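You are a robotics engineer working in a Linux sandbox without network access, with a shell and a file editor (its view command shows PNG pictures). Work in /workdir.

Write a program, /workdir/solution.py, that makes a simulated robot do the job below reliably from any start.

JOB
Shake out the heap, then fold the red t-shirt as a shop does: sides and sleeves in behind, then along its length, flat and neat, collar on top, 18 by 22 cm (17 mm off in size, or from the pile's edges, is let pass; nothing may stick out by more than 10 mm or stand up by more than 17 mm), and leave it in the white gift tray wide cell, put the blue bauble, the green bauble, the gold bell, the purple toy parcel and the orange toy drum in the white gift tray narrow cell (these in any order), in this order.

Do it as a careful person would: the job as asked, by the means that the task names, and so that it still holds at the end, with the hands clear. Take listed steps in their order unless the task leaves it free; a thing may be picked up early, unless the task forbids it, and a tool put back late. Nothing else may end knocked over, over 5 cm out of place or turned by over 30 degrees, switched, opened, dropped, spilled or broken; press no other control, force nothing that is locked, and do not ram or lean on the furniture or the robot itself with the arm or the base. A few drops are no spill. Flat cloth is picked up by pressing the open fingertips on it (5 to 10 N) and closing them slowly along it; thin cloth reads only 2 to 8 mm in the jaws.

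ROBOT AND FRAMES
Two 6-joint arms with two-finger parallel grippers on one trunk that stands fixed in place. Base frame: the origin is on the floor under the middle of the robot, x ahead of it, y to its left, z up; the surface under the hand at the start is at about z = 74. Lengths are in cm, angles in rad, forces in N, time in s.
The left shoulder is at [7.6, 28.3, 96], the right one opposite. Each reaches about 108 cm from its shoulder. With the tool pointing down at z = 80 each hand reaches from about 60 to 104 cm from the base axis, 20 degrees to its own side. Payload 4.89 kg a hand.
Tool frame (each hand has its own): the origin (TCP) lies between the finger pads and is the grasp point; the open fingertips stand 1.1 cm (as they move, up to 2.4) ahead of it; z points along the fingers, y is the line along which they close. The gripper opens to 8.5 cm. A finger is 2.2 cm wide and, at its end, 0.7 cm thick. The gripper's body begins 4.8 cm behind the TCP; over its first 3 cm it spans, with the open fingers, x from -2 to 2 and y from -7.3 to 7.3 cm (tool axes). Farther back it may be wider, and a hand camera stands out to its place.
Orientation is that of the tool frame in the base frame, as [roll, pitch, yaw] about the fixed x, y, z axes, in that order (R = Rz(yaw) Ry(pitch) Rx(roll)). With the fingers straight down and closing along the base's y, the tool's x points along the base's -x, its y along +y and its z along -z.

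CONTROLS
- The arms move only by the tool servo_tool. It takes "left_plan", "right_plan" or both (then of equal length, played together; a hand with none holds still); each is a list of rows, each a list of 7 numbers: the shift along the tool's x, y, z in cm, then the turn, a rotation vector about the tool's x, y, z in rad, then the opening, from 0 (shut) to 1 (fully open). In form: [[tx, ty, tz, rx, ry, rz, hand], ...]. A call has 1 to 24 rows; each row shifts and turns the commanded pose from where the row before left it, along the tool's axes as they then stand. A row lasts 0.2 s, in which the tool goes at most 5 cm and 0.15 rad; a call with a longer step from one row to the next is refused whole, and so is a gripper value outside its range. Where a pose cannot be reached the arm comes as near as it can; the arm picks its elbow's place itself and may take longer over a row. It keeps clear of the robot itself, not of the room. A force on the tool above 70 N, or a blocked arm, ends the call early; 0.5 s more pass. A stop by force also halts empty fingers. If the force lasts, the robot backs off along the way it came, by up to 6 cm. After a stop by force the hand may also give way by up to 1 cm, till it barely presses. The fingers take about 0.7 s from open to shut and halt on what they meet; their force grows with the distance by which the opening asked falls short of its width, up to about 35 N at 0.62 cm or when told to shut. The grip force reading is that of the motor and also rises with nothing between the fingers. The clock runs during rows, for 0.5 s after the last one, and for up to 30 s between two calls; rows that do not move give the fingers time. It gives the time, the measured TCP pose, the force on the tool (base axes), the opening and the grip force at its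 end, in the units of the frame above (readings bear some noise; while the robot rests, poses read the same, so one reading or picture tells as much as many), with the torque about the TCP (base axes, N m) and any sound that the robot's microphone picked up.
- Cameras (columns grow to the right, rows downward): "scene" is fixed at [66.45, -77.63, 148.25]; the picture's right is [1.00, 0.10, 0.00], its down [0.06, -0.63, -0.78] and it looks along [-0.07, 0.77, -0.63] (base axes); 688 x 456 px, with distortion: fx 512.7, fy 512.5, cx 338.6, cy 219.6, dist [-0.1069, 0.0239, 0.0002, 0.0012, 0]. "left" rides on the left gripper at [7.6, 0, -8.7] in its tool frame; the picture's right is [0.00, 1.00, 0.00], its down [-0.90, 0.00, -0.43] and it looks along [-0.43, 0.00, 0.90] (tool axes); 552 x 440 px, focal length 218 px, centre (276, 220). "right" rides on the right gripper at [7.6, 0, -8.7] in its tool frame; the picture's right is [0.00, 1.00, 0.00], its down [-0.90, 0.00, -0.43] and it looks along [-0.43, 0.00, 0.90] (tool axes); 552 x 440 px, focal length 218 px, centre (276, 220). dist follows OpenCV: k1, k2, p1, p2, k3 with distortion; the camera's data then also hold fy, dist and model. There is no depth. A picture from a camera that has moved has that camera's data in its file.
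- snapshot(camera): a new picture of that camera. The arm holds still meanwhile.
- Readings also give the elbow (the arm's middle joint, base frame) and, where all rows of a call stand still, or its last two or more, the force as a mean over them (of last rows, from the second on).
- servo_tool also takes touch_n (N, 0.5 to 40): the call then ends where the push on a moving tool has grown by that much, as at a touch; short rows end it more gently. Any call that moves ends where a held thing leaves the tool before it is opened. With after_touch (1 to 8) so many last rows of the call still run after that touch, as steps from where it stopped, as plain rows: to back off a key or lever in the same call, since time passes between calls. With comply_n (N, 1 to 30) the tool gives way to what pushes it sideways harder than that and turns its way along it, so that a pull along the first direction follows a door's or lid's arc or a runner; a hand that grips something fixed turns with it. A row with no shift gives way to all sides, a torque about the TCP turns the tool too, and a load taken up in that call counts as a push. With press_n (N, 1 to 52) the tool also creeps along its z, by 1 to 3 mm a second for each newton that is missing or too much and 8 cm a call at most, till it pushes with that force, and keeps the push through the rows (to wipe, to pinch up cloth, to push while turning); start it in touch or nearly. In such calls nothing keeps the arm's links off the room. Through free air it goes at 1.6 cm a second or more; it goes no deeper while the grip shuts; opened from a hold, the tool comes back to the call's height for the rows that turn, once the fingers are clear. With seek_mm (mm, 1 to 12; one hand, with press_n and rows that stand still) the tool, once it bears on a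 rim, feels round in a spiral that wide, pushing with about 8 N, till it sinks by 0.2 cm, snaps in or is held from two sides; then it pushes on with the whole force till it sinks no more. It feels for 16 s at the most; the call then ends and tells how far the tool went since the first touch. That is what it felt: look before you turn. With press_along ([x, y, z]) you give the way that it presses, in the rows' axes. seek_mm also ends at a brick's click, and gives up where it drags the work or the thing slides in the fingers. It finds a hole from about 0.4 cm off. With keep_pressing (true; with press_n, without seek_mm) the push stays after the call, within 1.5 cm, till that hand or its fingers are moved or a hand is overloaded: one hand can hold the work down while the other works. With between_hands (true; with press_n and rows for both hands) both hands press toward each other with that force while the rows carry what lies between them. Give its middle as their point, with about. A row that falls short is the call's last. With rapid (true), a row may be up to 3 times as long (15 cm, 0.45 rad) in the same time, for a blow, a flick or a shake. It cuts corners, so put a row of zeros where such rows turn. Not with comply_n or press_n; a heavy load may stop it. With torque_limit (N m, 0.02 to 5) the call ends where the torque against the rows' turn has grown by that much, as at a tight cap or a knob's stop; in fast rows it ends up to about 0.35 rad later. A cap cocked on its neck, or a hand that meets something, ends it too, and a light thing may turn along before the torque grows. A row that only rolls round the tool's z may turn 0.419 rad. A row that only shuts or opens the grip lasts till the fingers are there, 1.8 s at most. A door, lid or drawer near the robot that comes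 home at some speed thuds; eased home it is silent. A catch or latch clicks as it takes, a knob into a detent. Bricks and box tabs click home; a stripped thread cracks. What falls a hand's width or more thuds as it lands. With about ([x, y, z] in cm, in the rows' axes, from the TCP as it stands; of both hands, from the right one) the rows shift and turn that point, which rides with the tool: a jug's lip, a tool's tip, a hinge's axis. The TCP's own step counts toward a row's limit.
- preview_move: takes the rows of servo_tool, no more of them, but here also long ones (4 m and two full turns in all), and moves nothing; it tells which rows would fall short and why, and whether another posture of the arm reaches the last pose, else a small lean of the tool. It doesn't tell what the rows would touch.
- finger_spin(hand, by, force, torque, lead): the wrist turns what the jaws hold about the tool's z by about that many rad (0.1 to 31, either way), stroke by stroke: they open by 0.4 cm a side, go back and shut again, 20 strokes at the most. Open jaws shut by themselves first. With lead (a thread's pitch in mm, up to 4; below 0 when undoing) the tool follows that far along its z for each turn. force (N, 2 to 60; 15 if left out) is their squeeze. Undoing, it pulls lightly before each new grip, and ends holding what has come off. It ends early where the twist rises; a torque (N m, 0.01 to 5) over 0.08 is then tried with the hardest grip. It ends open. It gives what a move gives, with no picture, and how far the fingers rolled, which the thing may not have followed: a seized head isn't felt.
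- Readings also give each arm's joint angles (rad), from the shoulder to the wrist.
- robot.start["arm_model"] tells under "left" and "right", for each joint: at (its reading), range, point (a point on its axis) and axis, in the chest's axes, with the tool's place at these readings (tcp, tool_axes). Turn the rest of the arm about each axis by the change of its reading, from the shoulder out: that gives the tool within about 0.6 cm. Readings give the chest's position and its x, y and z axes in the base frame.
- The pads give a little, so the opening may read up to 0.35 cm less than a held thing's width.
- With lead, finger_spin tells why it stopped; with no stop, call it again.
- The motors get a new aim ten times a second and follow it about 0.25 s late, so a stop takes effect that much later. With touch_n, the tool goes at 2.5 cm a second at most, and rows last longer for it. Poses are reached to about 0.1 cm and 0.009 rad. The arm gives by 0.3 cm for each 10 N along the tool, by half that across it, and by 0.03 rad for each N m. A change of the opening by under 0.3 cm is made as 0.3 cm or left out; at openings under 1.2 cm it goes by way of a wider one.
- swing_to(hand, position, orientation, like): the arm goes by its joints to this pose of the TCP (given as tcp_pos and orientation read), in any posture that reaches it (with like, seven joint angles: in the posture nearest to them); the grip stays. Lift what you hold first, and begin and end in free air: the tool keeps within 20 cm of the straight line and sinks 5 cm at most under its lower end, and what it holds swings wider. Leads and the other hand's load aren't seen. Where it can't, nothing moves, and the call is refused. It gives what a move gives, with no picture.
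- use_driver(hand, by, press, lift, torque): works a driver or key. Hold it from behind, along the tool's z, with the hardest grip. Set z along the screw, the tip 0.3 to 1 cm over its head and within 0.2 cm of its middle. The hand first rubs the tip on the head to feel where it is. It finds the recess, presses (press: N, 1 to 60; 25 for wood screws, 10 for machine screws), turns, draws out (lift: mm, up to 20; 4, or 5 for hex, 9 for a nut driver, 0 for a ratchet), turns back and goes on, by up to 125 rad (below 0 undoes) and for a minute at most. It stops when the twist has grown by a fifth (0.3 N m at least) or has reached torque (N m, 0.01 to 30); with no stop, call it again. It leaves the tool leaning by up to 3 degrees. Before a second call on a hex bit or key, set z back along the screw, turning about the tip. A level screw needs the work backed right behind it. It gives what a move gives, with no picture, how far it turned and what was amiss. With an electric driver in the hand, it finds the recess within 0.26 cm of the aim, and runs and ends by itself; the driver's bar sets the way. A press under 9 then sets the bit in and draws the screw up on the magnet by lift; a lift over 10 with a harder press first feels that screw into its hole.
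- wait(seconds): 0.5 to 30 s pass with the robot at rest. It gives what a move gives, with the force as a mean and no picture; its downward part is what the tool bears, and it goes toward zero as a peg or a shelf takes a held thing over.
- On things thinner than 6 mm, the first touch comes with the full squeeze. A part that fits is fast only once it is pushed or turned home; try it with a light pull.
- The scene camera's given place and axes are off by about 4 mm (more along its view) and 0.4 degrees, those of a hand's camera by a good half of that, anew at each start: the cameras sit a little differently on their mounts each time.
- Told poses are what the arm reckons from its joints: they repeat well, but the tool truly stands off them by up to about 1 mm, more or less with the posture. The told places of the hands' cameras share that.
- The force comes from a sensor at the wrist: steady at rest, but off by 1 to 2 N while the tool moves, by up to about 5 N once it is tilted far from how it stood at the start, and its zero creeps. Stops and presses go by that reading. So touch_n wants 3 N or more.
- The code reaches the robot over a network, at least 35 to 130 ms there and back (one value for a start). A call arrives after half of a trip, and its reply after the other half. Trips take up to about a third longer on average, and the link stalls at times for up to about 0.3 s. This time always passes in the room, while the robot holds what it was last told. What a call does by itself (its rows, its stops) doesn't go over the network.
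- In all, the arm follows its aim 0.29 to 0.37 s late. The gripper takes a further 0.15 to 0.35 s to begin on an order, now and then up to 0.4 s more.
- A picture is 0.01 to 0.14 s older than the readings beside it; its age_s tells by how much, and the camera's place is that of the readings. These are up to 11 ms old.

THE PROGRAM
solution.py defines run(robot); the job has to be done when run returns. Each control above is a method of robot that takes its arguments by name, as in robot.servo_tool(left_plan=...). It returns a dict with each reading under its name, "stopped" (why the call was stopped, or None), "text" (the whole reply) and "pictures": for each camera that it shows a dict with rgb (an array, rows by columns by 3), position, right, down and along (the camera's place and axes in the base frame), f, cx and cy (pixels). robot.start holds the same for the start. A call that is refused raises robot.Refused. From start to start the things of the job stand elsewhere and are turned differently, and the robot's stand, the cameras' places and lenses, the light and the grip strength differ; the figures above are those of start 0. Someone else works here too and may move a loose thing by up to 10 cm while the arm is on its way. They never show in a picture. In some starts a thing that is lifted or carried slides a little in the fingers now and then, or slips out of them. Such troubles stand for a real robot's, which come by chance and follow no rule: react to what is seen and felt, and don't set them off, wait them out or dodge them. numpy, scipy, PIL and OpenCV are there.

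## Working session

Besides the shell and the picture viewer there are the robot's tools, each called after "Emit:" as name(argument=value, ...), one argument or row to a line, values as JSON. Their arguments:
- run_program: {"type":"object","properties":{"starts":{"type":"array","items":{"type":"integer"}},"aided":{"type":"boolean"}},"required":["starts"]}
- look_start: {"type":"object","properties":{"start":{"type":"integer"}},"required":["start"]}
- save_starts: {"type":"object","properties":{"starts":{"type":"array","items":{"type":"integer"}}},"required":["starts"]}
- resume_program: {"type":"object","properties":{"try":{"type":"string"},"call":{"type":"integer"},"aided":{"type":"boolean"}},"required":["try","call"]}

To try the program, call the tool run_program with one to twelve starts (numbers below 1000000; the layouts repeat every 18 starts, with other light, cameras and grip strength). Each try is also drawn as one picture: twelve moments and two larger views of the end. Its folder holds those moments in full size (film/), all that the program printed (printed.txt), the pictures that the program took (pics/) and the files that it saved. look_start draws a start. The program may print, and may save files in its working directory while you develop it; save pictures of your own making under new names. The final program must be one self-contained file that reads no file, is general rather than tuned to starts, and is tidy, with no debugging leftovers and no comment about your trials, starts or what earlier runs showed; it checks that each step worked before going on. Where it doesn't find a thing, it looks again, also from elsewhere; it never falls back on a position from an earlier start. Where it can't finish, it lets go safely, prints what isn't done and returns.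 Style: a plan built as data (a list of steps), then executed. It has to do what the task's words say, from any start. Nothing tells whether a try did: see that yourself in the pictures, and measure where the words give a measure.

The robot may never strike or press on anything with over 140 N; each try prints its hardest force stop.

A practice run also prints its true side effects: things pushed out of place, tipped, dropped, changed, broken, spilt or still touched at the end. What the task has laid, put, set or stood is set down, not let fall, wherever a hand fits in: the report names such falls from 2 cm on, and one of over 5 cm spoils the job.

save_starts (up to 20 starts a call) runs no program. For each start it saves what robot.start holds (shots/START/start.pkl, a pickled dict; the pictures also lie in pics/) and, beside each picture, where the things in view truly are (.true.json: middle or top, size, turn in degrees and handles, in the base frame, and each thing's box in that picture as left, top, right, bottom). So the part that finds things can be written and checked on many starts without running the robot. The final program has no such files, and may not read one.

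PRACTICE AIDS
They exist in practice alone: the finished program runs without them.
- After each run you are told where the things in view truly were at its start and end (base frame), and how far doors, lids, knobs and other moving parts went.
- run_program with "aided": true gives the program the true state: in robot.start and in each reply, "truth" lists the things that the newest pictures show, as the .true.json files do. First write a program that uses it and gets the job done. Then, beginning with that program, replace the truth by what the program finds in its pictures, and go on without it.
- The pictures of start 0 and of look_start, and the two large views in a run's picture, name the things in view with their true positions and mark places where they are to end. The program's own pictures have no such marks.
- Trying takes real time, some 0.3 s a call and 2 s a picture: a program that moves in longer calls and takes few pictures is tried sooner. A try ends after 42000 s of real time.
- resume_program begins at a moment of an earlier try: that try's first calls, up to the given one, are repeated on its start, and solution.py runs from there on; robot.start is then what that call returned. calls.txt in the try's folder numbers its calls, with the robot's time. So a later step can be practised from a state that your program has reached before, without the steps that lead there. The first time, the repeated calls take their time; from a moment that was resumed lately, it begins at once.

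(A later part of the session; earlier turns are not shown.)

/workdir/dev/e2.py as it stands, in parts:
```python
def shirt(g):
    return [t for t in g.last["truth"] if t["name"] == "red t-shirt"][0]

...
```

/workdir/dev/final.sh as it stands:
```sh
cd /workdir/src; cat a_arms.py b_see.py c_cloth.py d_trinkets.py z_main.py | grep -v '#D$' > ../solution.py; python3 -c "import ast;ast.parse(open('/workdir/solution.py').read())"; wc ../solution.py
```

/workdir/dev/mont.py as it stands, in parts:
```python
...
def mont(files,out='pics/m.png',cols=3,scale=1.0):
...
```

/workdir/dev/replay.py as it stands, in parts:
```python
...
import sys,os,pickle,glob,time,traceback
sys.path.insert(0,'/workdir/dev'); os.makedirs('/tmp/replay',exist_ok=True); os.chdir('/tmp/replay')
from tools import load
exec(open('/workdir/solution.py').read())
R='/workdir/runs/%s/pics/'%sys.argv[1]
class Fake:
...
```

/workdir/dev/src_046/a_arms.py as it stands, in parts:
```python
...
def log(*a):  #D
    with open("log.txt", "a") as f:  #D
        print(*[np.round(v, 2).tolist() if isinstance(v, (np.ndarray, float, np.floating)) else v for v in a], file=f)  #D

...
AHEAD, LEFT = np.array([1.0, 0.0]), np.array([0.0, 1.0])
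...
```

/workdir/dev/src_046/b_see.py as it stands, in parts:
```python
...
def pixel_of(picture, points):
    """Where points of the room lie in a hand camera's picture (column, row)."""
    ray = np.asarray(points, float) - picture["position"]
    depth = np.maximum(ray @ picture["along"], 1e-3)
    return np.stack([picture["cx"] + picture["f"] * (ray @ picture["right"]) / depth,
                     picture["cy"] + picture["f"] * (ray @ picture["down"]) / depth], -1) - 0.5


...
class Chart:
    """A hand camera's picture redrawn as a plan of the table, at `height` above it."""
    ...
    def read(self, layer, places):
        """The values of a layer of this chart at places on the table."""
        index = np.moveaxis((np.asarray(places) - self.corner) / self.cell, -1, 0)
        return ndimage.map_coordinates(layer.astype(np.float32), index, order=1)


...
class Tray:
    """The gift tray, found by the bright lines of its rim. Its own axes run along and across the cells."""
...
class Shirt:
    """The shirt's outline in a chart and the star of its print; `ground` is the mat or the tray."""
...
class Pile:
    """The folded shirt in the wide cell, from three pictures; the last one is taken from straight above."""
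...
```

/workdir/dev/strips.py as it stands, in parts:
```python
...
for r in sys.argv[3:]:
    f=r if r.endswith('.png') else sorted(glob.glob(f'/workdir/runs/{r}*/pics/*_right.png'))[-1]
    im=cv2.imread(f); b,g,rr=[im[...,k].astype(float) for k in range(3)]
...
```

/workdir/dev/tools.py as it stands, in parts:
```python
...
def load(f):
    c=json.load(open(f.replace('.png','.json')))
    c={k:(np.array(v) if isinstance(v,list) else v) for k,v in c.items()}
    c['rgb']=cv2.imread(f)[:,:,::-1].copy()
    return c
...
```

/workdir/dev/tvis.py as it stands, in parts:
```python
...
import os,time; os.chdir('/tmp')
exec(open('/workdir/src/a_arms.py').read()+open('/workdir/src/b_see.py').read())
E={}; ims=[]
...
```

View /workdir/runs/046_start1009/film.png

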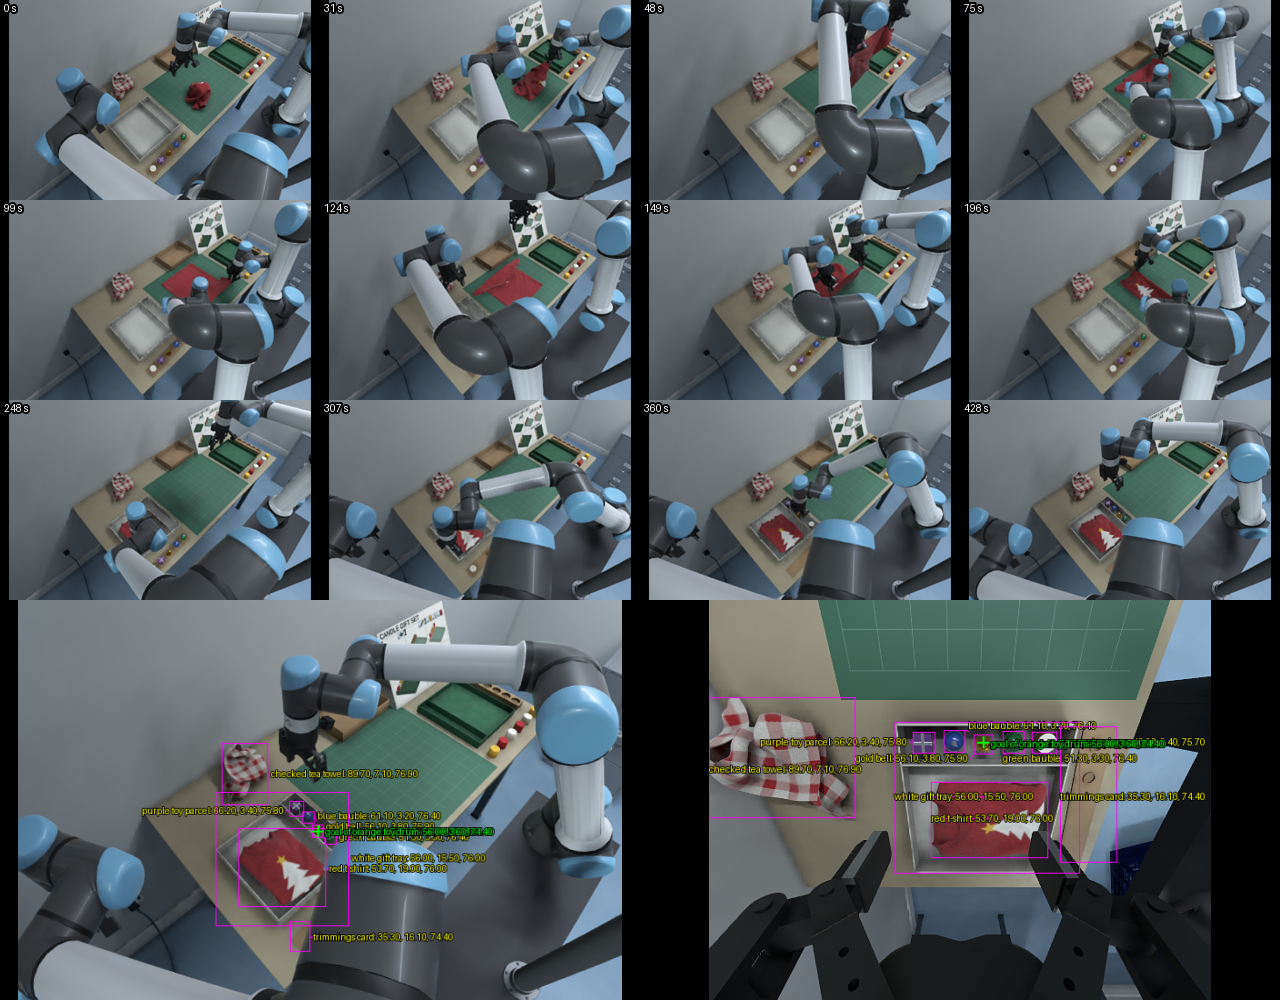

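```bash
cd /workdir && cp solution.py dev/solution_046.py && ls -la --time-style=full-iso runs/046_start1016/ runs/046_start1016/film runs/046_start1009/ | awk '{print $7,$9}' | tr '\n' ' '; cat dev/mont.py; cat > dev/offline.py <<'EOF'
import sys,os,glob,pickle
sys.path.insert(0,'/workdir/dev')
from tools import load
from mont import mont
src=''.join(open('/workdir/src/'+n).read() for n in ('a_arms.py','b_see.py'))
exec(src)
def piles(d):
    fs=[f for f in sorted(glob.glob(d+'/pics/*_left.png'),key=lambda f:int(os.path.basename(f).split('_')[0]))]
    rs=sorted(glob.glob(d+'/pics/*_right.png'),key=lambda f:int(os.path.basename(f).split('_')[0]))
    num=lambda f:int(os.path.basename(f).split('_')[0])
    import json
    z=[json.load(open(f.replace('.png','.json')))['position'][2] for f in fs]
    for i in range(1,len(fs)-2):
        if abs(z[i]-z[i+1])<0.3 and abs(z[i+2]-z[i]-6)<0.3 and abs(z[i-1]-z[i]-10)<0.4:
            yield fs[i-1],fs[i:i+3],[r for r in rs if num(r)<num(fs[i])][-3:]
EOF
cat > dev/p46.py <<'EOF'
exec(open('/workdir/dev/offline.py').read())
os.makedirs('/tmp/p',exist_ok=True); os.chdir('/tmp/p')
for d in sorted(glob.glob('/workdir/runs/%s'%sys.argv[1])):
    for k,(t,three,rs) in enumerate(piles(d)):
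        P=[load(f) for f in three]; T=load(t)
        tray=Tray(T,P[2]['position'][:2]+(3,-3))
        ch=Chart(P[-1],tray.wide,(17,15),2.2,cell=0.1); sh=Shirt(ch,tray)
        white=sh.mask&~ch.red
        down=AHEAD*np.sign((ch.places[white].mean(0)-sh.centre)[0])
        p=Pile(P,tray,down)
        c=p.shirt.chart
        im=c.rgb[...,::-1].astype(np.uint8).copy(); im=np.clip(im*(150/np.median(im[p.shirt.mask][:,2])),0,255).astype(np.uint8)
        v=cv2.applyColorMap(np.clip(p.heights/5.2*255,0,255).astype(np.uint8),cv2.COLORMAP_TURBO); v[~p.shirt.mask]//=4
        out=np.vstack([im[25:-35,25:-25],v[25:-35,25:-25]]).copy()
        cv2.putText(out,'%s.%d h%.1f b%.1f'%(d[-4:],k,p.height,p.bulge),(3,15),0,0.5,(0,255,255),1)
        cv2.putText(out,'U%.1f W%.1f L%.1f'%(p.usual_width,p.width,p.length),(3,295),0,0.5,(0,255,255),1)
        cv2.putText(out,' '.join('%.1f'%j for j in p.juts),(3,555),0,0.5,(0,255,255),1)
        cv2.imwrite('%s_%d_%s.png'%(os.path.basename(d)[:3],k,d[-4:]),out); print(d[-4:],k,[os.path.basename(r) for r in rs])
EOF
time python3 dev/p46.py '046_*'; python3 dev/mont.py 6 1 /tmp/p/046_0_*.png
```

```text
    12:34:33.426761204 . 11:09:52.546989380 .. 00:00:00.000000000 calls.txt 12:34:33.338761208 film 00:00:00.000000000 film.png 12:33:54.258901928 pics 12:33:57.422762821 printed.txt 11:09:26.761340436 solution.py       18:01:10.421881125 . 11:09:52.546989380 .. 00:00:00.000000000 calls.txt 18:01:10.293881130 film 00:00:00.000000000 film.png 17:59:10.614448470 pics 17:59:13.077886394 printed.txt 11:09:50.688910351 solution.py       18:01:10.293881130 . 18:01:10.421881125 .. 00:00:00.000000000 00_0s.png 00:00:00.000000000 01_55s.png 00:00:00.000000000 02_130s.png 00:00:00.000000000 03_213s.png 00:00:00.000000000 04_330s.png 00:00:00.000000000 05_511s.png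 00:00:00.000000000 06_790s.png 00:00:00.000000000 07_978s.png 00:00:00.000000000 08_1209s.png 00:00:00.000000000 09_1491s.png 00:00:00.000000000 10_2045s.png 00:00:00.000000000 11_2333s.png import sys,cv2,numpy as np,os
def mont(files,out='pics/m.png',cols=3,scale=1.0):
    ims=[]
    for f in files:
        im=cv2.imread(f) if isinstance(f,str) else f
        if scale!=1: im=cv2.resize(im,None,fx=scale,fy=scale,interpolation=cv2.INTER_AREA if scale<1 else cv2.INTER_CUBIC)
        if isinstance(f,str): im=cv2.putText(im.copy(),'/'.join(f.split('/')[-3:]).replace('/pics','').replace('.png',''),(4,14),0,0.45,(0,255,255),1)
        ims.append(im)
    H=max(i.shape[0] for i in ims);W=max(i.shape[1] for i in ims)
    cols=min(cols,len(ims)); rows=-(-len(ims)//cols)
    M=np.zeros((rows*H,cols*W,3),np.uint8)
    for k,i in enumerate(ims): M[k//cols*H:k//cols*H+i.shape[0],k%cols*W:k%cols*W+i.shape[1]]=i
    cv2.imwrite(out,M)
if __name__=='__main__':
    mont(sys.argv[3:],cols=int(sys.argv[1]),scale=float(sys.argv[2]))
1008 0 ['088_right.png', '100_right.png', '111_right.png']
1008 1 ['253_right.png', '263_right.png', '273_right.png']
1009 0 ['090_right.png', '102_right.png', '112_right.png']
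1010 0 ['115_right.png', '126_right.png', '137_right.png']
1010 1 ['302_right.png', '312_right.png', '322_right.png']
1011 0 ['091_right.png', '102_right.png', '113_right.png']
1011 1 ['292_right.png', '302_right.png', '312_right.png']
1011 2 ['516_right.png', '525_right.png', '535_right.png']
1011 3 ['792_right.png', '801_right.png', '810_right.png']
1012 0 ['091_right.png', '103_right.png', '114_right.png']
1013 0 ['090_right.png', '102_right.png', '113_right.png']
1014 0 ['084_right.png', '096_right.png', '107_right.png']
1014 1 ['360_right.png', '370_right.png', '380_right.png']
1014 2 ['626_right.png', '636_right.png', '645_right.png']
1015 0 ['094_right.png', '106_right.png', '117_right.png']
1016 0 ['071_right.png', '083_right.png', '095_right.png']
1016 1 ['532_right.png', '542_right.png', '551_right.png']
1016 2 ['937_right.png', '946_right.png', '955_right.png']
1017 0 ['091_right.png', '103_right.png', '114_right.png']
1017 1 ['290_right.png', '299_right.png', '309_right.png']
1018 0 ['054_right.png', '067_right.png', '078_right.png']
1018 1 ['249_right.png', '259_right.png', '268_right.png']
1019 0 ['092_right.png', '105_right.png', '117_right.png']
1019 1 ['402_right.png', '412_right.png', '423_right.png']
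1019 2 ['767_right.png', '776_right.png', '786_right.png']
real	0m29.569s
user	0m30.022s
sys	0m1.833s
```

View /workdir/pics/m.png

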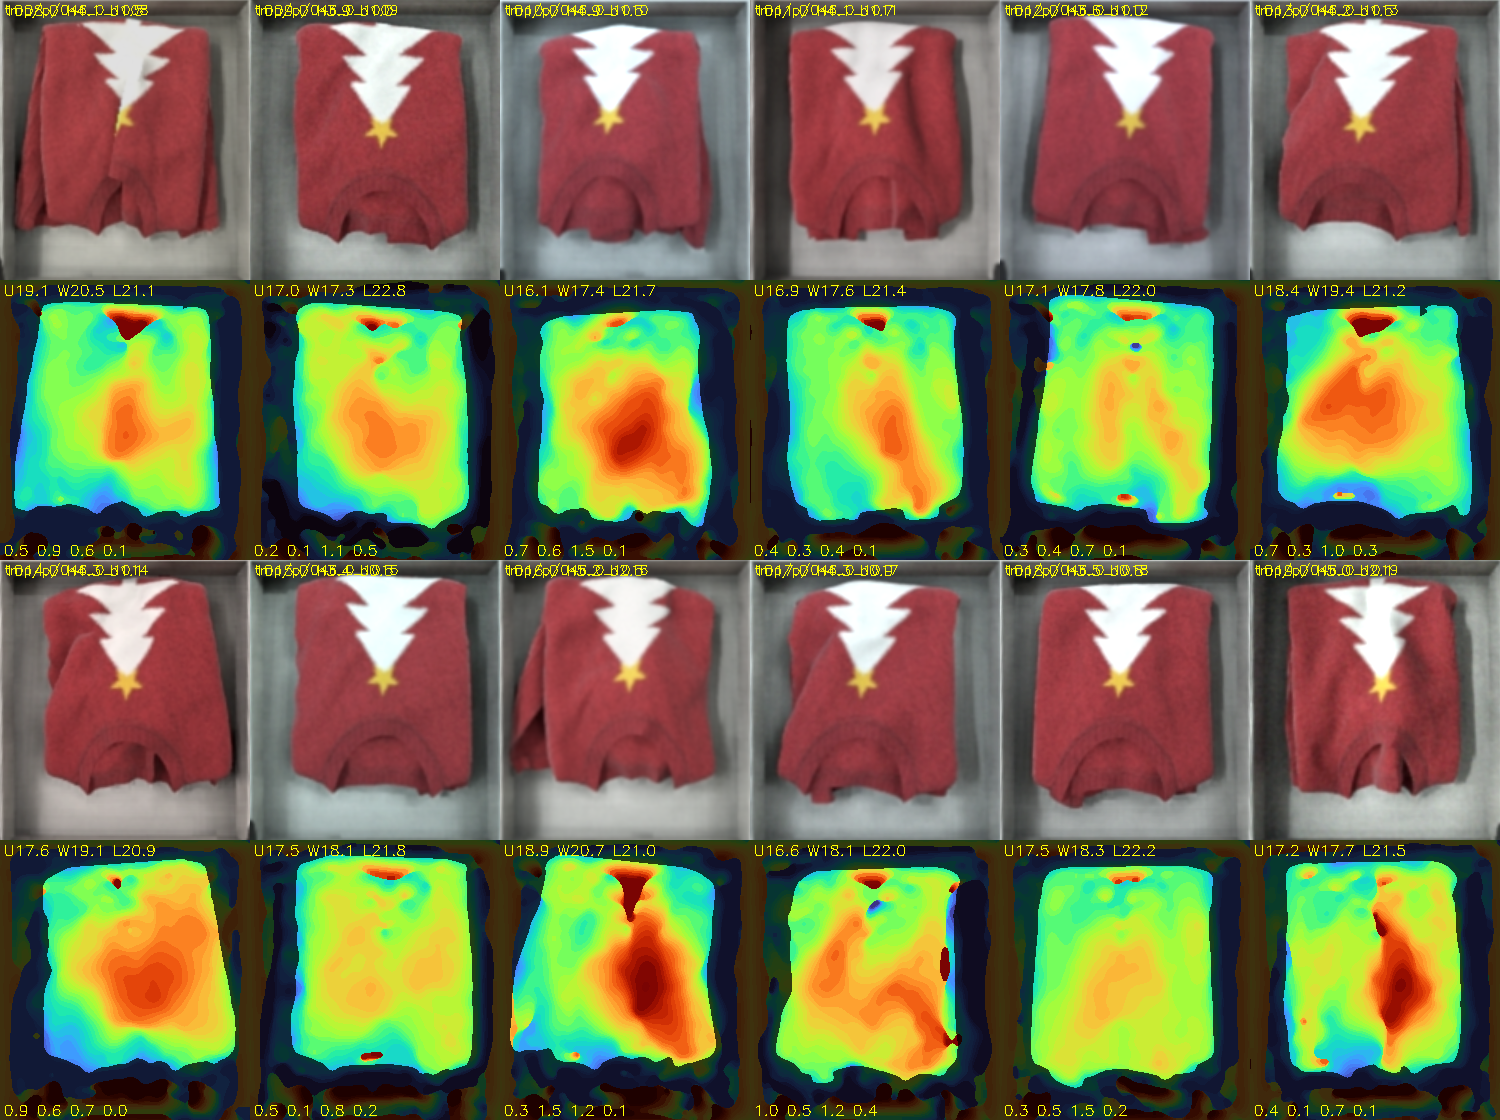

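```bash
cd /workdir && cat > dev/s46.py <<'EOF'
exec(open('/workdir/dev/offline.py').read())
num=lambda f:int(os.path.basename(f).split('_')[0])
ims=[]
for key in sys.argv[1:]:
    run,s,k=key.split('.'); d='/workdir/runs/%s_start%s'%(run,s)
    t,three,rs=list(piles(d))[int(k)]
    row=[]
    for r in rs:
        P=load(r); c=Chart(P,P['position'][:2]+(-2,2),(28,27),cell=0.2)
        im=c.rgb[...,::-1]; im=np.clip(im*(150/np.median(im[c.red][:,2])),0,255).astype(np.uint8); row.append(im)
    hang=[f for f in sorted(glob.glob(d+'/pics/*_left.png'),key=num) if num(f)<num(t)][-1]
    row.append(cv2.resize(cv2.imread(hang)[:330,130:],(358,280)))
    im=np.hstack(row).copy(); cv2.putText(im,key,(3,15),0,0.5,(0,255,255),1); ims.append(im)
cv2.imwrite('/workdir/pics/m.png',np.vstack(ims))
EOF
python3 dev/s46.py 046.1008.0 046.1010.0 046.1016.0 046.1019.0 046.1015.0
```

```text
(no output)
```

View /workdir/pics/m.png

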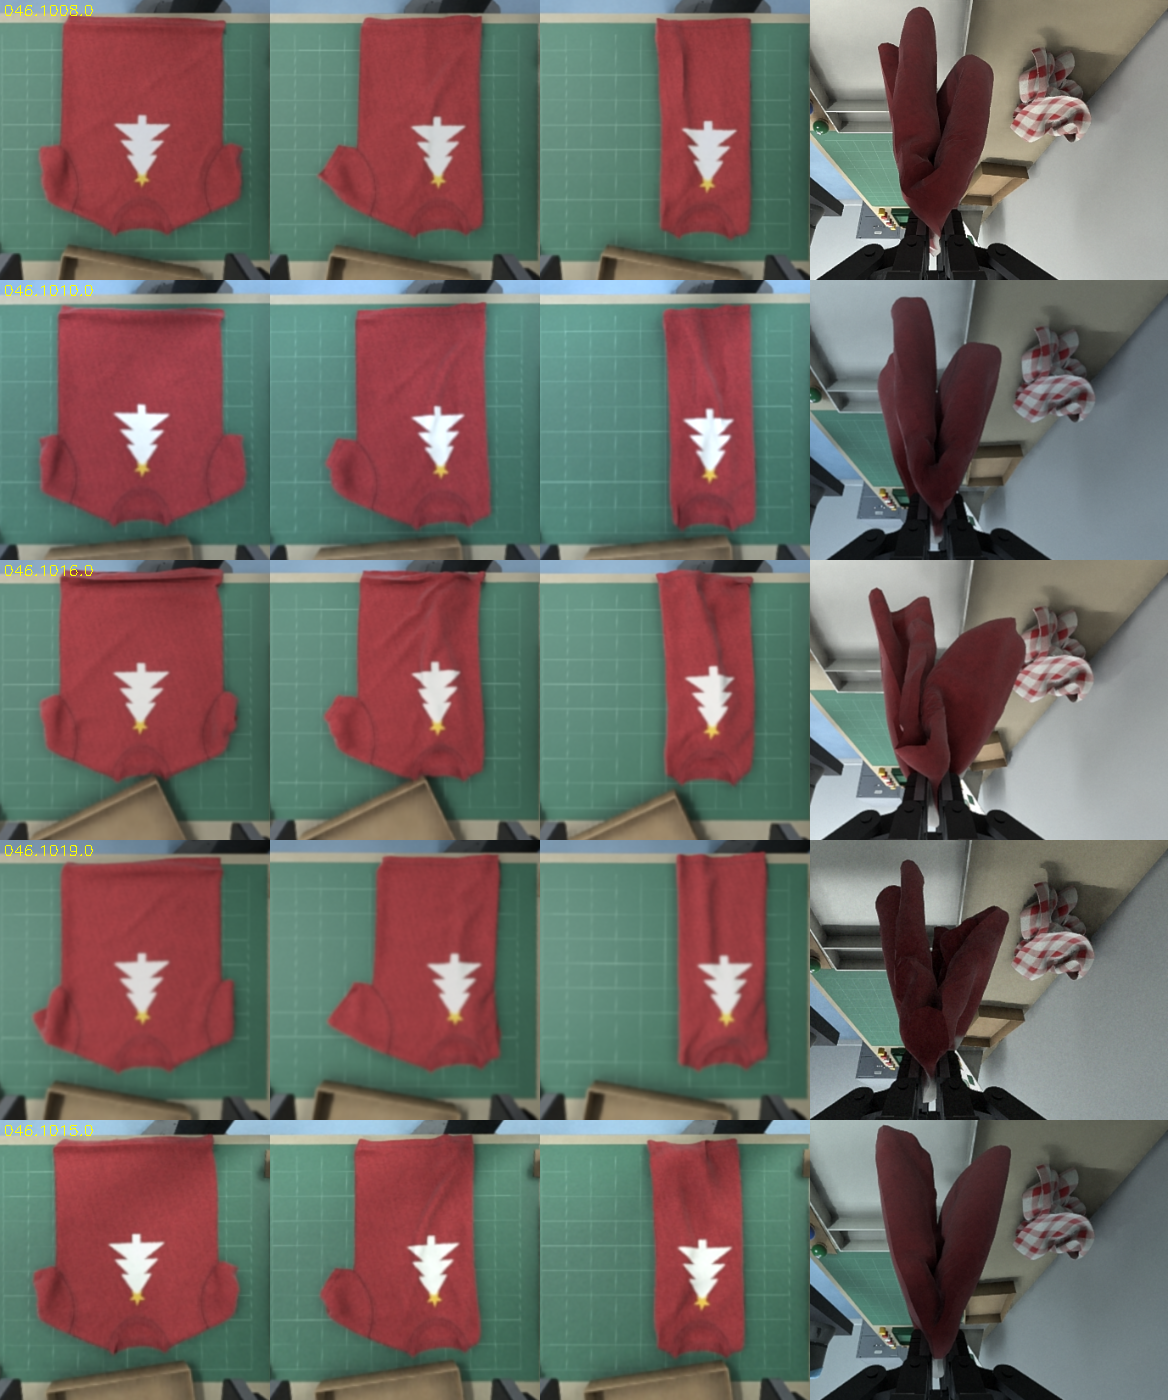

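```bash
cd /workdir && cat > dev/h46.py <<'EOF'
exec(open('/workdir/dev/offline.py').read())
num=lambda f:int(os.path.basename(f).split('_')[0])
ims=[]
for d in sorted(glob.glob('/workdir/runs/'+sys.argv[1])):
    for k,(t,three,rs) in enumerate(piles(d)):
        hang=[f for f in sorted(glob.glob(d+'/pics/*_left.png'),key=num) if num(f)<num(t)][-1]
        a=cv2.imread(hang)[:380,160:420]; a=(255*(a/255.)**0.6).astype(np.uint8); a=cv2.resize(a,(178,260))
        b=cv2.imread('/tmp/p/%s_%d_%s.png'%(os.path.basename(d)[:3],k,d[-4:])); b=cv2.resize(b,(116,260),interpolation=cv2.INTER_AREA)
        im=np.hstack([a,b]).copy(); cv2.putText(im,'%s.%d'%(d[-4:],k),(3,250),0,0.5,(0,255,255),1); ims.append(im)
mont(ims,'/workdir/pics/m.png',cols=5)
EOF
python3 dev/h46.py '046_*'
```

```text
(no output)
```

View /workdir/pics/m.png

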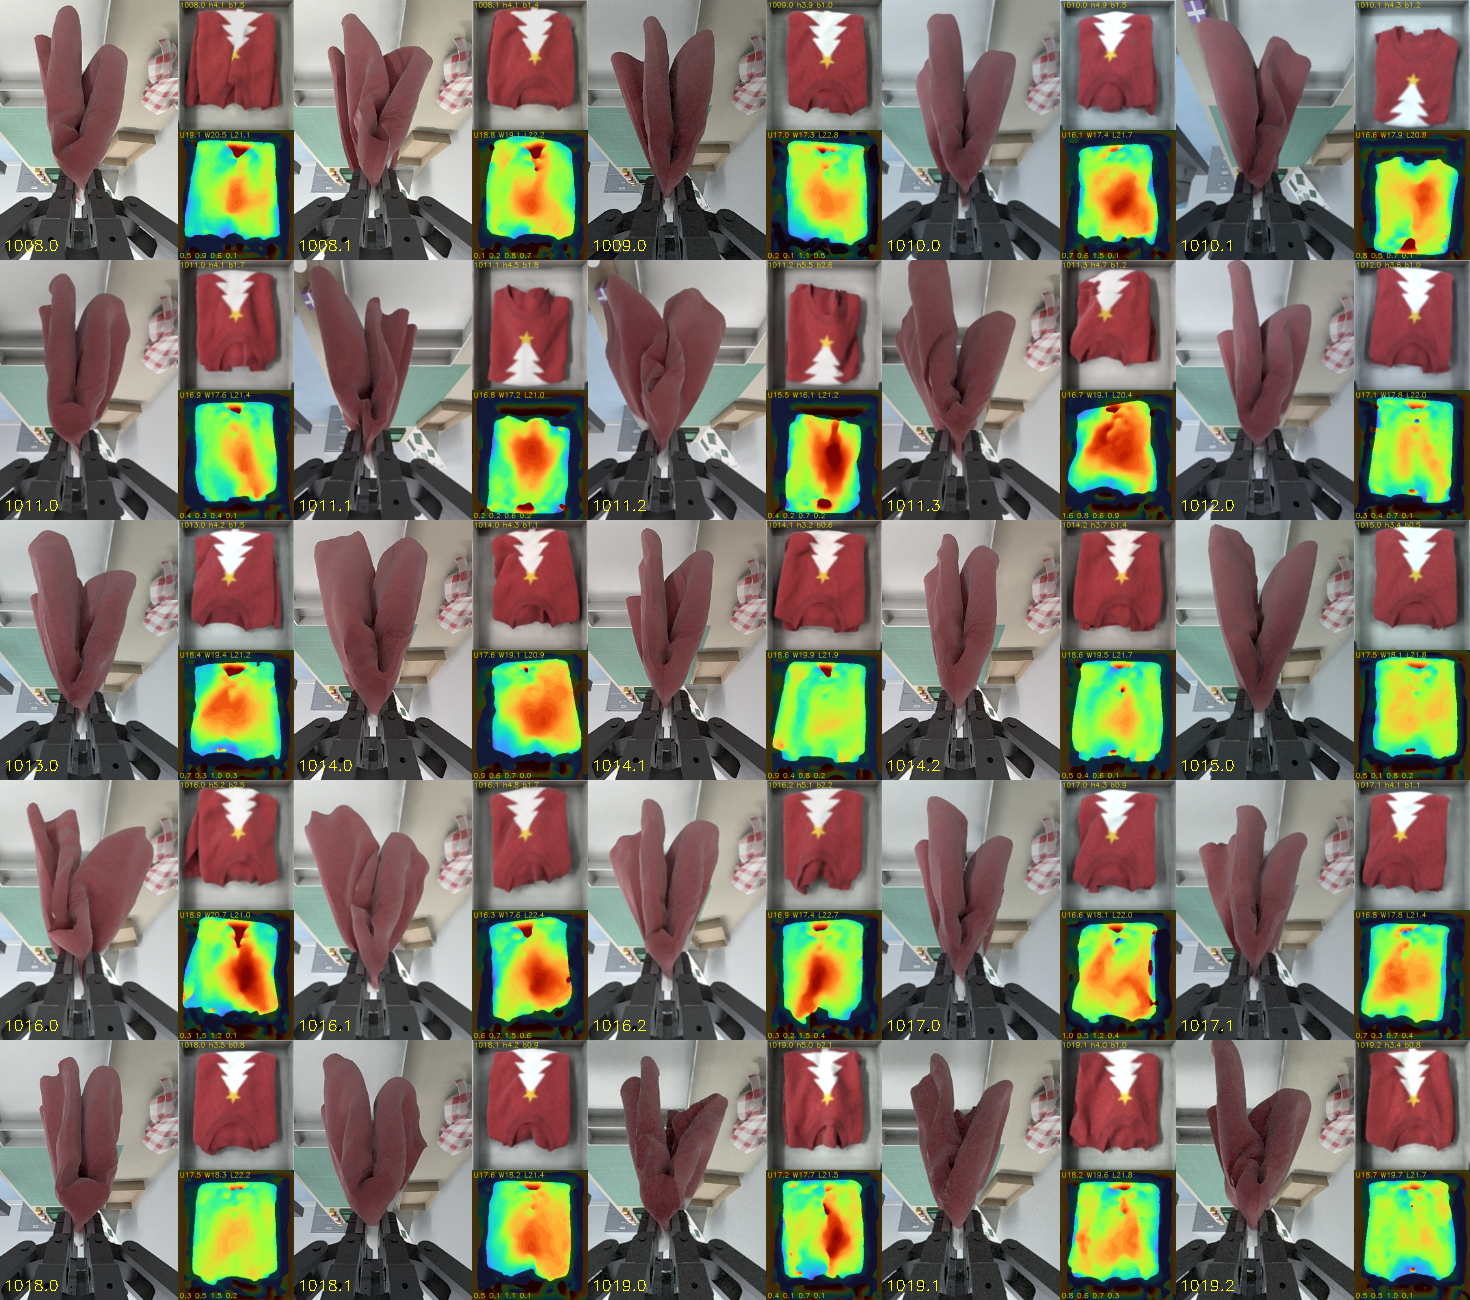

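```bash
cd /workdir && cat src/x_last.py; cat src/x_u.py; for d in runs/0[23]*; do [ -f $d/log.txt ] && echo $d $(grep -h "^VARIANT" $d/solution.py | cut -c1-170); done | awk '{k=substr($1,6,3); if(k!=p) print; p=k}' | cut -c1-220
```

```text
X = dict(inset=4.3, bite=7.0, pitch=0.4, step=3.0, prepat=False, path=TRAY_PATH, share=0.475, force=8.0, rapid=False, lift=31, gain=0.2, post=None)
X.update(VARIANT)
DEV_CLOCK, DEV_PASS = (330, 800), True
from itertools import combinations
class Relief:
    LEVELS = np.arange(0.4, 6.6, 0.15)
    def __init__(self, pictures, centre):
        self.chart = chart = Chart(pictures[-1], centre, (15, 13), 2.8, cell=0.1)
        greys = [np.log(p["rgb"].sum(-1, dtype=np.float32) + 30) for p in pictures]
        scores = []
        for level in self.LEVELS:
            grains = []
            for picture, grey in zip(pictures, greys):
                pixels = pixel_of(picture, np.dstack([chart.places, np.full(chart.seen.shape, TABLE + level)]))
                view = cv2.remap(grey, pixels.astype(np.float32), None, cv2.INTER_LINEAR)
                grain = cv2.GaussianBlur(view, (0, 0), 0.8) - cv2.GaussianBlur(view, (0, 0), 4)
                grains.append(grain / np.sqrt(cv2.GaussianBlur(grain ** 2, (0, 0), 3) + 1e-5))
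            scores.append(cv2.GaussianBlur(np.mean([a * b for a, b in combinations(grains, 2)], 0), (0, 0), 6))
        self.height, self.sure = self.LEVELS[np.argmax(scores, 0)], np.max(scores, 0)
        self.inner = (cv2.erode(chart.opened(chart.red & chart.seen, 0.3).astype(np.uint8), disc(6)) > 0) & (self.sure > 0.25)
        self.smooth = ndimage.median_filter(self.height, 7)
        best = np.unravel_index(np.argmax(self.smooth * self.inner), self.inner.shape)
        self.peak, self.top, self.usual = chart.places[best], self.smooth[best], np.median(self.height[self.inner])
def views(work, tag=""):
    pictures = [work.view_from("left", (*(work.tray.wide + d[:2]), d[2]), fingers_down(0, -0.3)) for d in ((6, -4, 94), (6, 4, 94), (6, 0, 100))]
    r = Relief(pictures, work.tray.wide)
    true = [t["top_z"] for t in work.robot.snapshot(camera="scene").get("truth", []) or [] if t["name"] == "red t-shirt"]
    log("relief", tag, "top", r.top, "median", r.usual, "pct", np.percentile(r.height[r.inner], [10, 90, 98]), "at", r.peak - work.tray.wide, "true", np.array(true) - 74, "sure", r.inner.sum() / 100)
    v = cv2.applyColorMap(np.clip((r.height - 0.4) / 5.2 * 255, 0, 255).astype(np.uint8), cv2.COLORMAP_TURBO)
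    v[r.sure < 0.25] //= 3
    _N.append(0)
    cv2.imwrite("rel_%02d.png" % len(_N), np.vstack([r.chart.rgb[10:270, :, ::-1].astype(np.uint8), v[10:270]]) if r.peak is not None else v)
    return r
def press_at(work, spot, force, width=2.0, yaw=0.0):
    axes = fingers_down(yaw)
    work.move({"left": [(tcp_over(work.spot("left"), max(8, work.height("left")), work.axes("left")),), (tcp_over(spot, 8, axes), axes, width), (tcp_over(spot, 6, axes),)]})
    work.move({"left": [(tcp_over(spot, 0.0, axes),)]}, step=0.5, touch_n=force)
    work.say("press")
    work.move({"left": [(tcp_over(spot, 9, axes),)]})
def spread_at(work, self, centre, apart, by, force=4.0, width=6.0):
    across = normal(work.tray.along)
    spots = {h: centre + s * apart / 2 * across for h, s in zip(HANDS, (1, -1))}
    axes = {h: self.stance(h, Grip(spots[h], work.tray.along, None), 0.4)[0] for h in HANDS}
    work.move({h: [work.raised(h), (tcp_over(spots[h], 10, axes[h]), axes[h], width), (tcp_over(spots[h], 6, axes[h]),)] for h in HANDS})
    work.move({h: [(tcp_over(spots[h], 0.3, axes[h]),)] for h in HANDS}, step=0.5, touch_n=force)
    work.say("spread down")
    work.move({h: [(work.tcp(h) + (*(s * by * across), 0),)] for h, s in zip(HANDS, (1, -1))}, step=0.5)
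    work.say("spread out")
    work.move({h: [(work.tcp(h) + (0, 0, 8),)] for h in HANDS})
def post1(work, self, r):
    def measure(tag):
        with suppress(Trouble):
            self.check_pile()
        return views(work, tag)
    press_at(work, r.peak, 20)
    r = views(work, "pressed peak")
    way = np.sign(self.lay.down[0]) * work.tray.along
    spread_at(work, self, work.tray.wide - 3 * way, 11, 1.0)
    r = measure("spread shoulders")
    spread_at(work, self, work.tray.wide + 7 * way, 11, 1.0)
    r = measure("spread fold")
def post2(work, self, r):
    def measure(tag):
        with suppress(Trouble):
            self.check_pile()
        return views(work, tag)
    way = np.sign(self.lay.down[0]) * work.tray.along
    spread_at(work, self, work.tray.wide + 8 * way, 11, 1.4, width=5.0)
    r = measure("spread fold")
    spread_at(work, self, work.tray.wide - 3 * way, 12, 1.5, width=7.0)
    r = measure("spread shoulders")
    press_at(work, r.peak, 10, width=5.0, yaw=0.0)
    r = measure("pressed peak")
    spread_at(work, self, work.tray.wide - 3 * way, 8, 1.0, width=7.0)
    r = measure("spread shoulders inner")
    spread_at(work, self, work.tray.wide + 2 * way, 12, 1.5, width=7.0)
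    r = measure("spread middle")
def last(work, self):
    lay = self.lay = Lay(work.see_shirt(), np.array([-1.0, 0.0])).straightened()
    log("X", {k: v for k, v in X.items() if k in VARIANT}, "strip", *[lay.width(s) for s in (0.1, 0.3, 0.5, 0.7, 0.9)])
    side = np.sign(normal(lay.down)[1])
    if X["prepat"]:
        axes = fingers_down(np.pi / 2)
        for s in (1, -1):
            for share in (0.16, 0.35, 0.72, 0.9):
                spot = lay.place(lay.side(s, share) - s * 0.8, lay.collar + share * lay.length)
                work.move({"right": [(tcp_over(work.spot("right"), 6, work.axes("right")),), (tcp_over(spot, 6, axes), axes, 2.0), (tcp_over(spot, 4, axes),)]})
                work.move({"right": [(tcp_over(spot, -1.0, axes),)]}, step=0.5, touch_n=20)
        work.move({"right": [(tcp_over(work.spot("right"), 8, axes),)]})
        lay = self.lay = Lay(work.see_shirt(), lay.down)
        log("strip", *[lay.width(s) for s in (0.1, 0.3, 0.5, 0.7, 0.9)])
    work.find_tray()
    way = np.sign(lay.down[0])
    twist = bearing(work.tray.along) - bearing(way * lay.down)
    self.pinch([{h: Grip(lay.place(lay.side(s, 0.5) - s * X["inset"], lay.collar + X["share"] * lay.length), lay.down, np.zeros(2), twist)
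                 for h, s in zip(HANDS, (side, -side))}], width=X["bite"], force=X["force"], pitch=X["pitch"])
    apart, middle = np.linalg.norm(self.span()) + X["gain"], work.spot("right") + self.span() / 2
    onward, across = way * work.tray.along, normal(work.tray.along)
    first = X["path"][0][0]
    self.carry_level([(middle, 14), (middle, X["lift"]), (work.tray.wide + first * onward, X["lift"])], apart * across)
    work.picture("left"); work.truth()
    path = [(work.tray.wide + x * onward, height) for x, height in [(first, X["lift"] - 3), *X["path"]]]
    if X["rapid"]:
        ways = self.along({h: [(spot + sd * apart * across / 2, height) for spot, height in path] for h, sd in zip(HANDS, (1, -1))}, self.grasp)
        work.move(ways, step=X["rapid"], rapid=True)
    else:
        self.carry_level(path, apart * across, step=X["step"])
    work.say("laid")
    self.release()
    if X.get("pat", True):
        self.pat([work.tray.wide + 9.5 * onward + y * across for y in (-6.5, 0, 6.5)])
    else:
        work.move({h: [(work.tcp(h) + (0, 0, 8),)] for h in HANDS})
    with suppress(Trouble):
        self.check_pile()
    r = views(work)
    if X["post"]:
        globals()[X["post"]](work, self, r)
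def DEVPLAN(plan, work, folder, packer):
    if work.reading["clock"] > 10:
        return [plan[0], Step("last", last, (work, folder), "last", 0)]
    return plan[:6] + [Step("views", views, (work,), "views", 0)] + plan[6:]
DEV_CLOCK, DEV_PASS = (0, 0), True
X = dict(mat=(31.6, 76.0, -55.6, 1.8), down=-1, u=6.0, v=4.8, jaw=5.0, splay=0.3, tilt=0.4, mode="u", relay=0, shake=0,
         path=[(-8, 40), (-11, 36.5), (-10.5, 34.8), (-7.5, 32), (9, 16), (10, 13.5), (8, 11.5), (-2, 5.5), (-5.3, 4.5), (-5, 3.0)])
X.update(VARIANT)
globals().update({k: np.array(v) if k == "STRIP_WIDTHS" else v for k, v in X.items() if k.isupper()})
def ufold(work, self):
    lay = self.lay
    work.find_tray()
    way, side = np.sign(lay.down[0]), np.sign(normal(lay.down)[1])
    twist = bearing(work.tray.along) - bearing(way * lay.down)
    mid = (lay.side(1, 0) + lay.side(-1, 0)) / 2
    self.pinch([{h: Grip(lay.place(mid + s * X["u"], lay.collar + X["v"]), lay.down, np.zeros(2), twist)
                 for h, s in zip(HANDS, (side, -side))}], width=X["jaw"], force=8.0, pitch=0.35)
    apart, middle = np.linalg.norm(self.span()), work.spot("right") + self.span() / 2
    onward, across = way * work.tray.along, normal(work.tray.along)
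    self.carry_level([(middle + 2 * lay.down, 8), (middle + 26 * lay.down, 36), (middle + 28 * lay.down, 43), (work.tray.wide - 8 * onward, 43)], apart * across, X["splay"])
    work.say("hung"); work.truth()
    self.carry_level([(work.tray.wide + x * onward, height) for x, height in X["path"][:5]], apart * across, X["splay"])
    work.truth()
    self.grasp = {h: turn([0, way * X["tilt"], 0]) @ axes for h, axes in self.grasp.items()}
    self.carry_level([(work.tray.wide + x * onward, height) for x, height in X["path"][5:]], apart * across, X["splay"])
    work.say("laid")
    self.release(4.0)
    work.move({h: [(work.tcp(h) + (0, 0, 8),)] for h in HANDS})
    self.check_pile(onward)
def DEVPLAN(plan, work, folder, packer):
    m = work.mat = Mat.__new__(Mat)
    m.near, m.far, m.right, m.left = X["mat"]
    m.centre = np.array([m.near + 24, (m.left + m.right) / 2])
    folder.lay = Lay(work.see_shirt(), X["down"] * AHEAD).straightened()
    return [Step("u", ufold, (work, folder), "u", 0)] if X["mode"] == "u" else plan[5:6]
runs/020_start12
runs/021_start12
runs/022_start12
runs/023_start5
runs/024_start21
runs/025_start23
runs/026_start1
runs/027_start0 VARIANT = dict(prepat=True)
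runs/030_start0 VARIANT = dict(post='post1')
runs/031_start0 VARIANT = dict(post='post2',pat=False,share=0.468)
runs/032_start7
runs/033_start14 VARIANT = dict(stages=(2,3,4,5,6,7,8,9,10),shots=True)
runs/034_start14 VARIANT = dict(stretch=1.5)
runs/035_start14 VARIANT = dict(stretch=0.0)
runs/036_start14 VARIANT = dict(stretch=2.2,before=True,widths=(18.6,18.2),shoulder=[(3,5),(8,11),(15.5,18),(17.5,18),(17.3,15.5),(14,13.3),(10,10.3),(5.5,6.5),(2.5,3.4)],hem=[(2,4),(6,8)
runs/037_start14 VARIANT = dict(stretch=2.0,before=True,names=('left',),stages=(2,3,4,5,6,7,8,9,10,11),shots=True,widths=(17.6,17.2))
runs/038_start14 VARIANT = dict(stretch=2.0,names=('left','right'),widths=(17.8,17.2),shoulder=SHOULDER_PATH,hem=HEM_PATH)
runs/039_start14 VARIANT = dict(stretch=2.0,widths=(17.3,16.8),shoulder=S2,hem=H2,drag=3.0); X.update(VARIANT)
```

```bash
cd /workdir && cat > dev/z42.py <<'EOF'
import sys,glob,cv2,numpy as np
sys.path.insert(0,'/workdir/dev')
from mont import mont
ims=[]
for d in sorted(glob.glob('/workdir/runs/042_*')):
    files=sorted(glob.glob(d+'/pile_*.png'))
    for l in open(d+'/log.txt'):
        if l.startswith('X '): x=eval(l[l.index('{'):])
        if l.startswith('fold') and 'right' in l: strip=np.array(l.split('widths')[1].split('neck')[0].split(),float)
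        if l.startswith('pile'):
            f=files.pop(0)
            if x['ROLL']==float(sys.argv[1]):
                im=cv2.imread(f); a=im[:280]; a=(255*(a/255.)**0.75).astype(np.uint8)
                im=np.vstack([a,cv2.resize(im[280:],(250,170))]).copy()
                cv2.putText(im,'in%.1f sh%.1f hem%.1f'%(x['INSET'],strip[:2].mean(),strip[4]),(3,15),0,0.5,(0,255,255),1); ims.append((x['INSET'],len(ims),im))
mont([i[2] for i in sorted(ims)],'/workdir/pics/m.png',cols=6)
EOF
python3 dev/z42.py 0
```

```text
(no output)
```

View /workdir/pics/m.png

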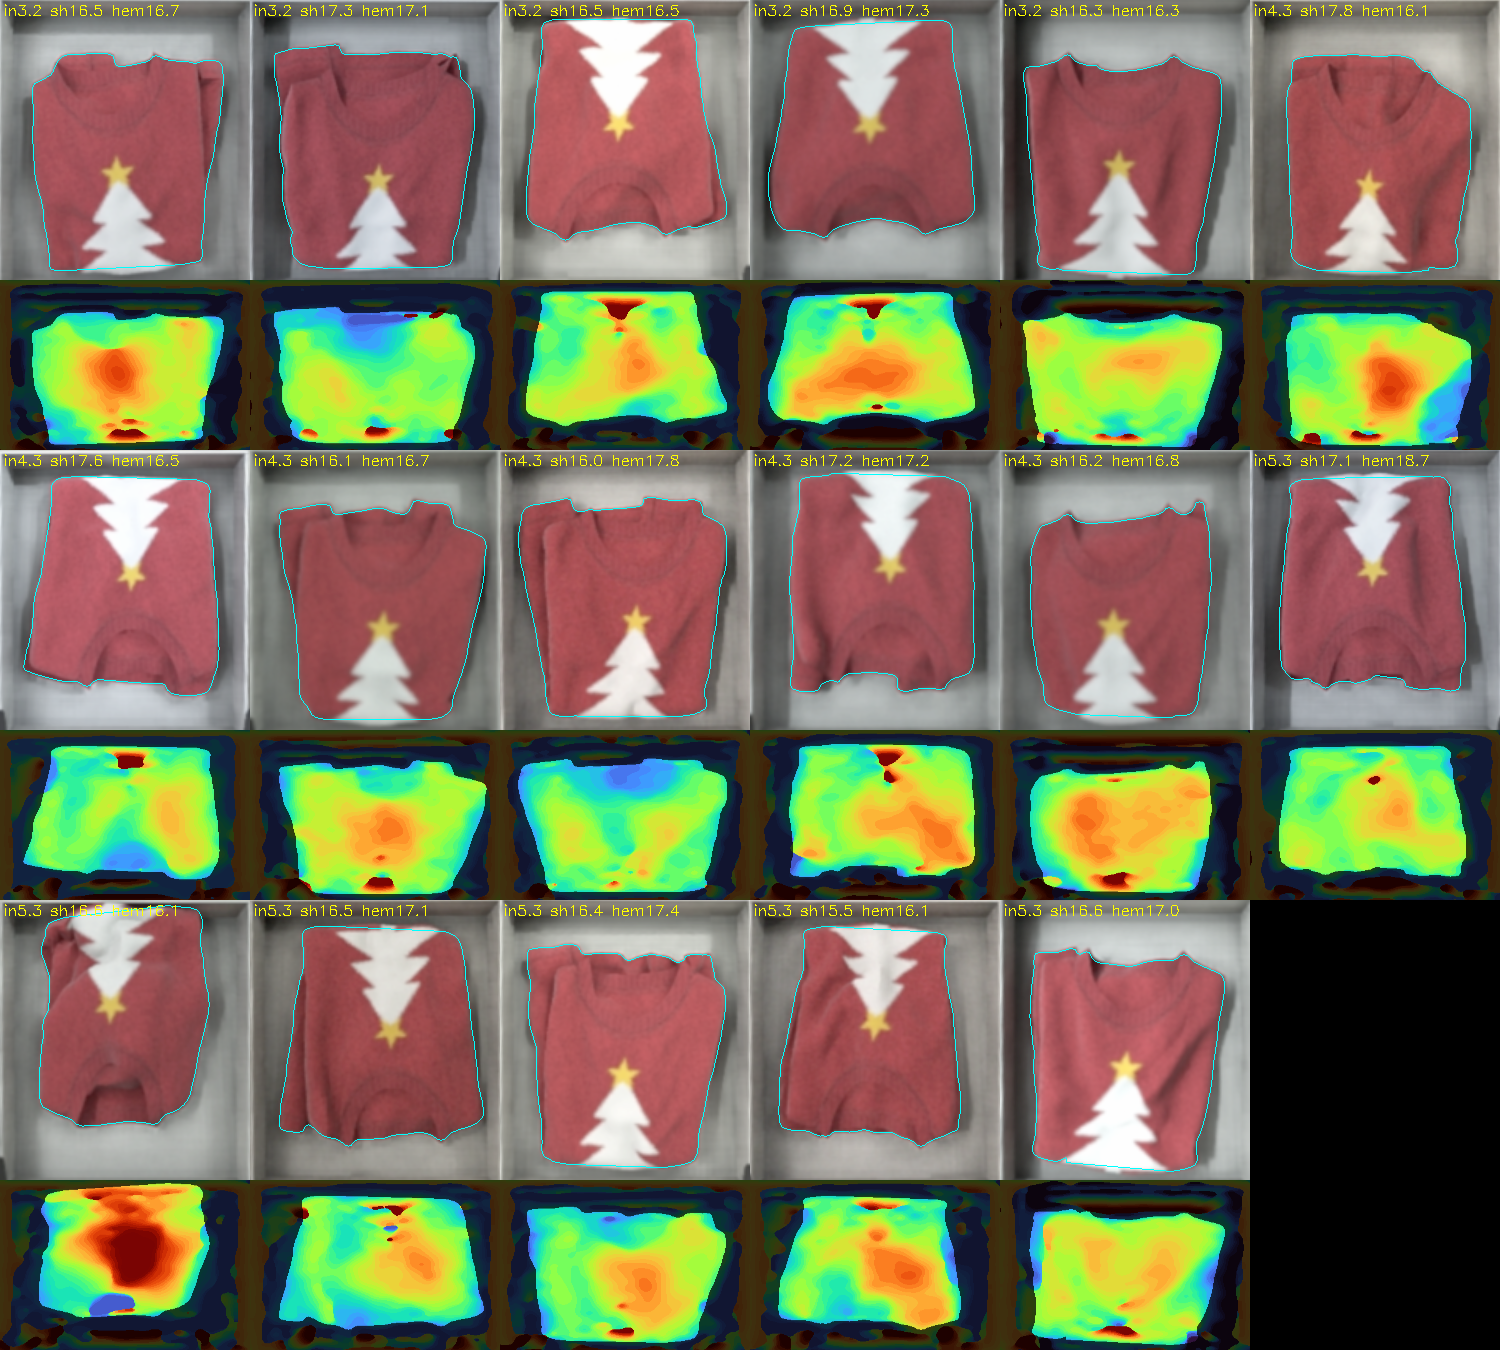

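```bash
cd /workdir && python3 dev/z42.py 0.35
```

```text
(no output)
```

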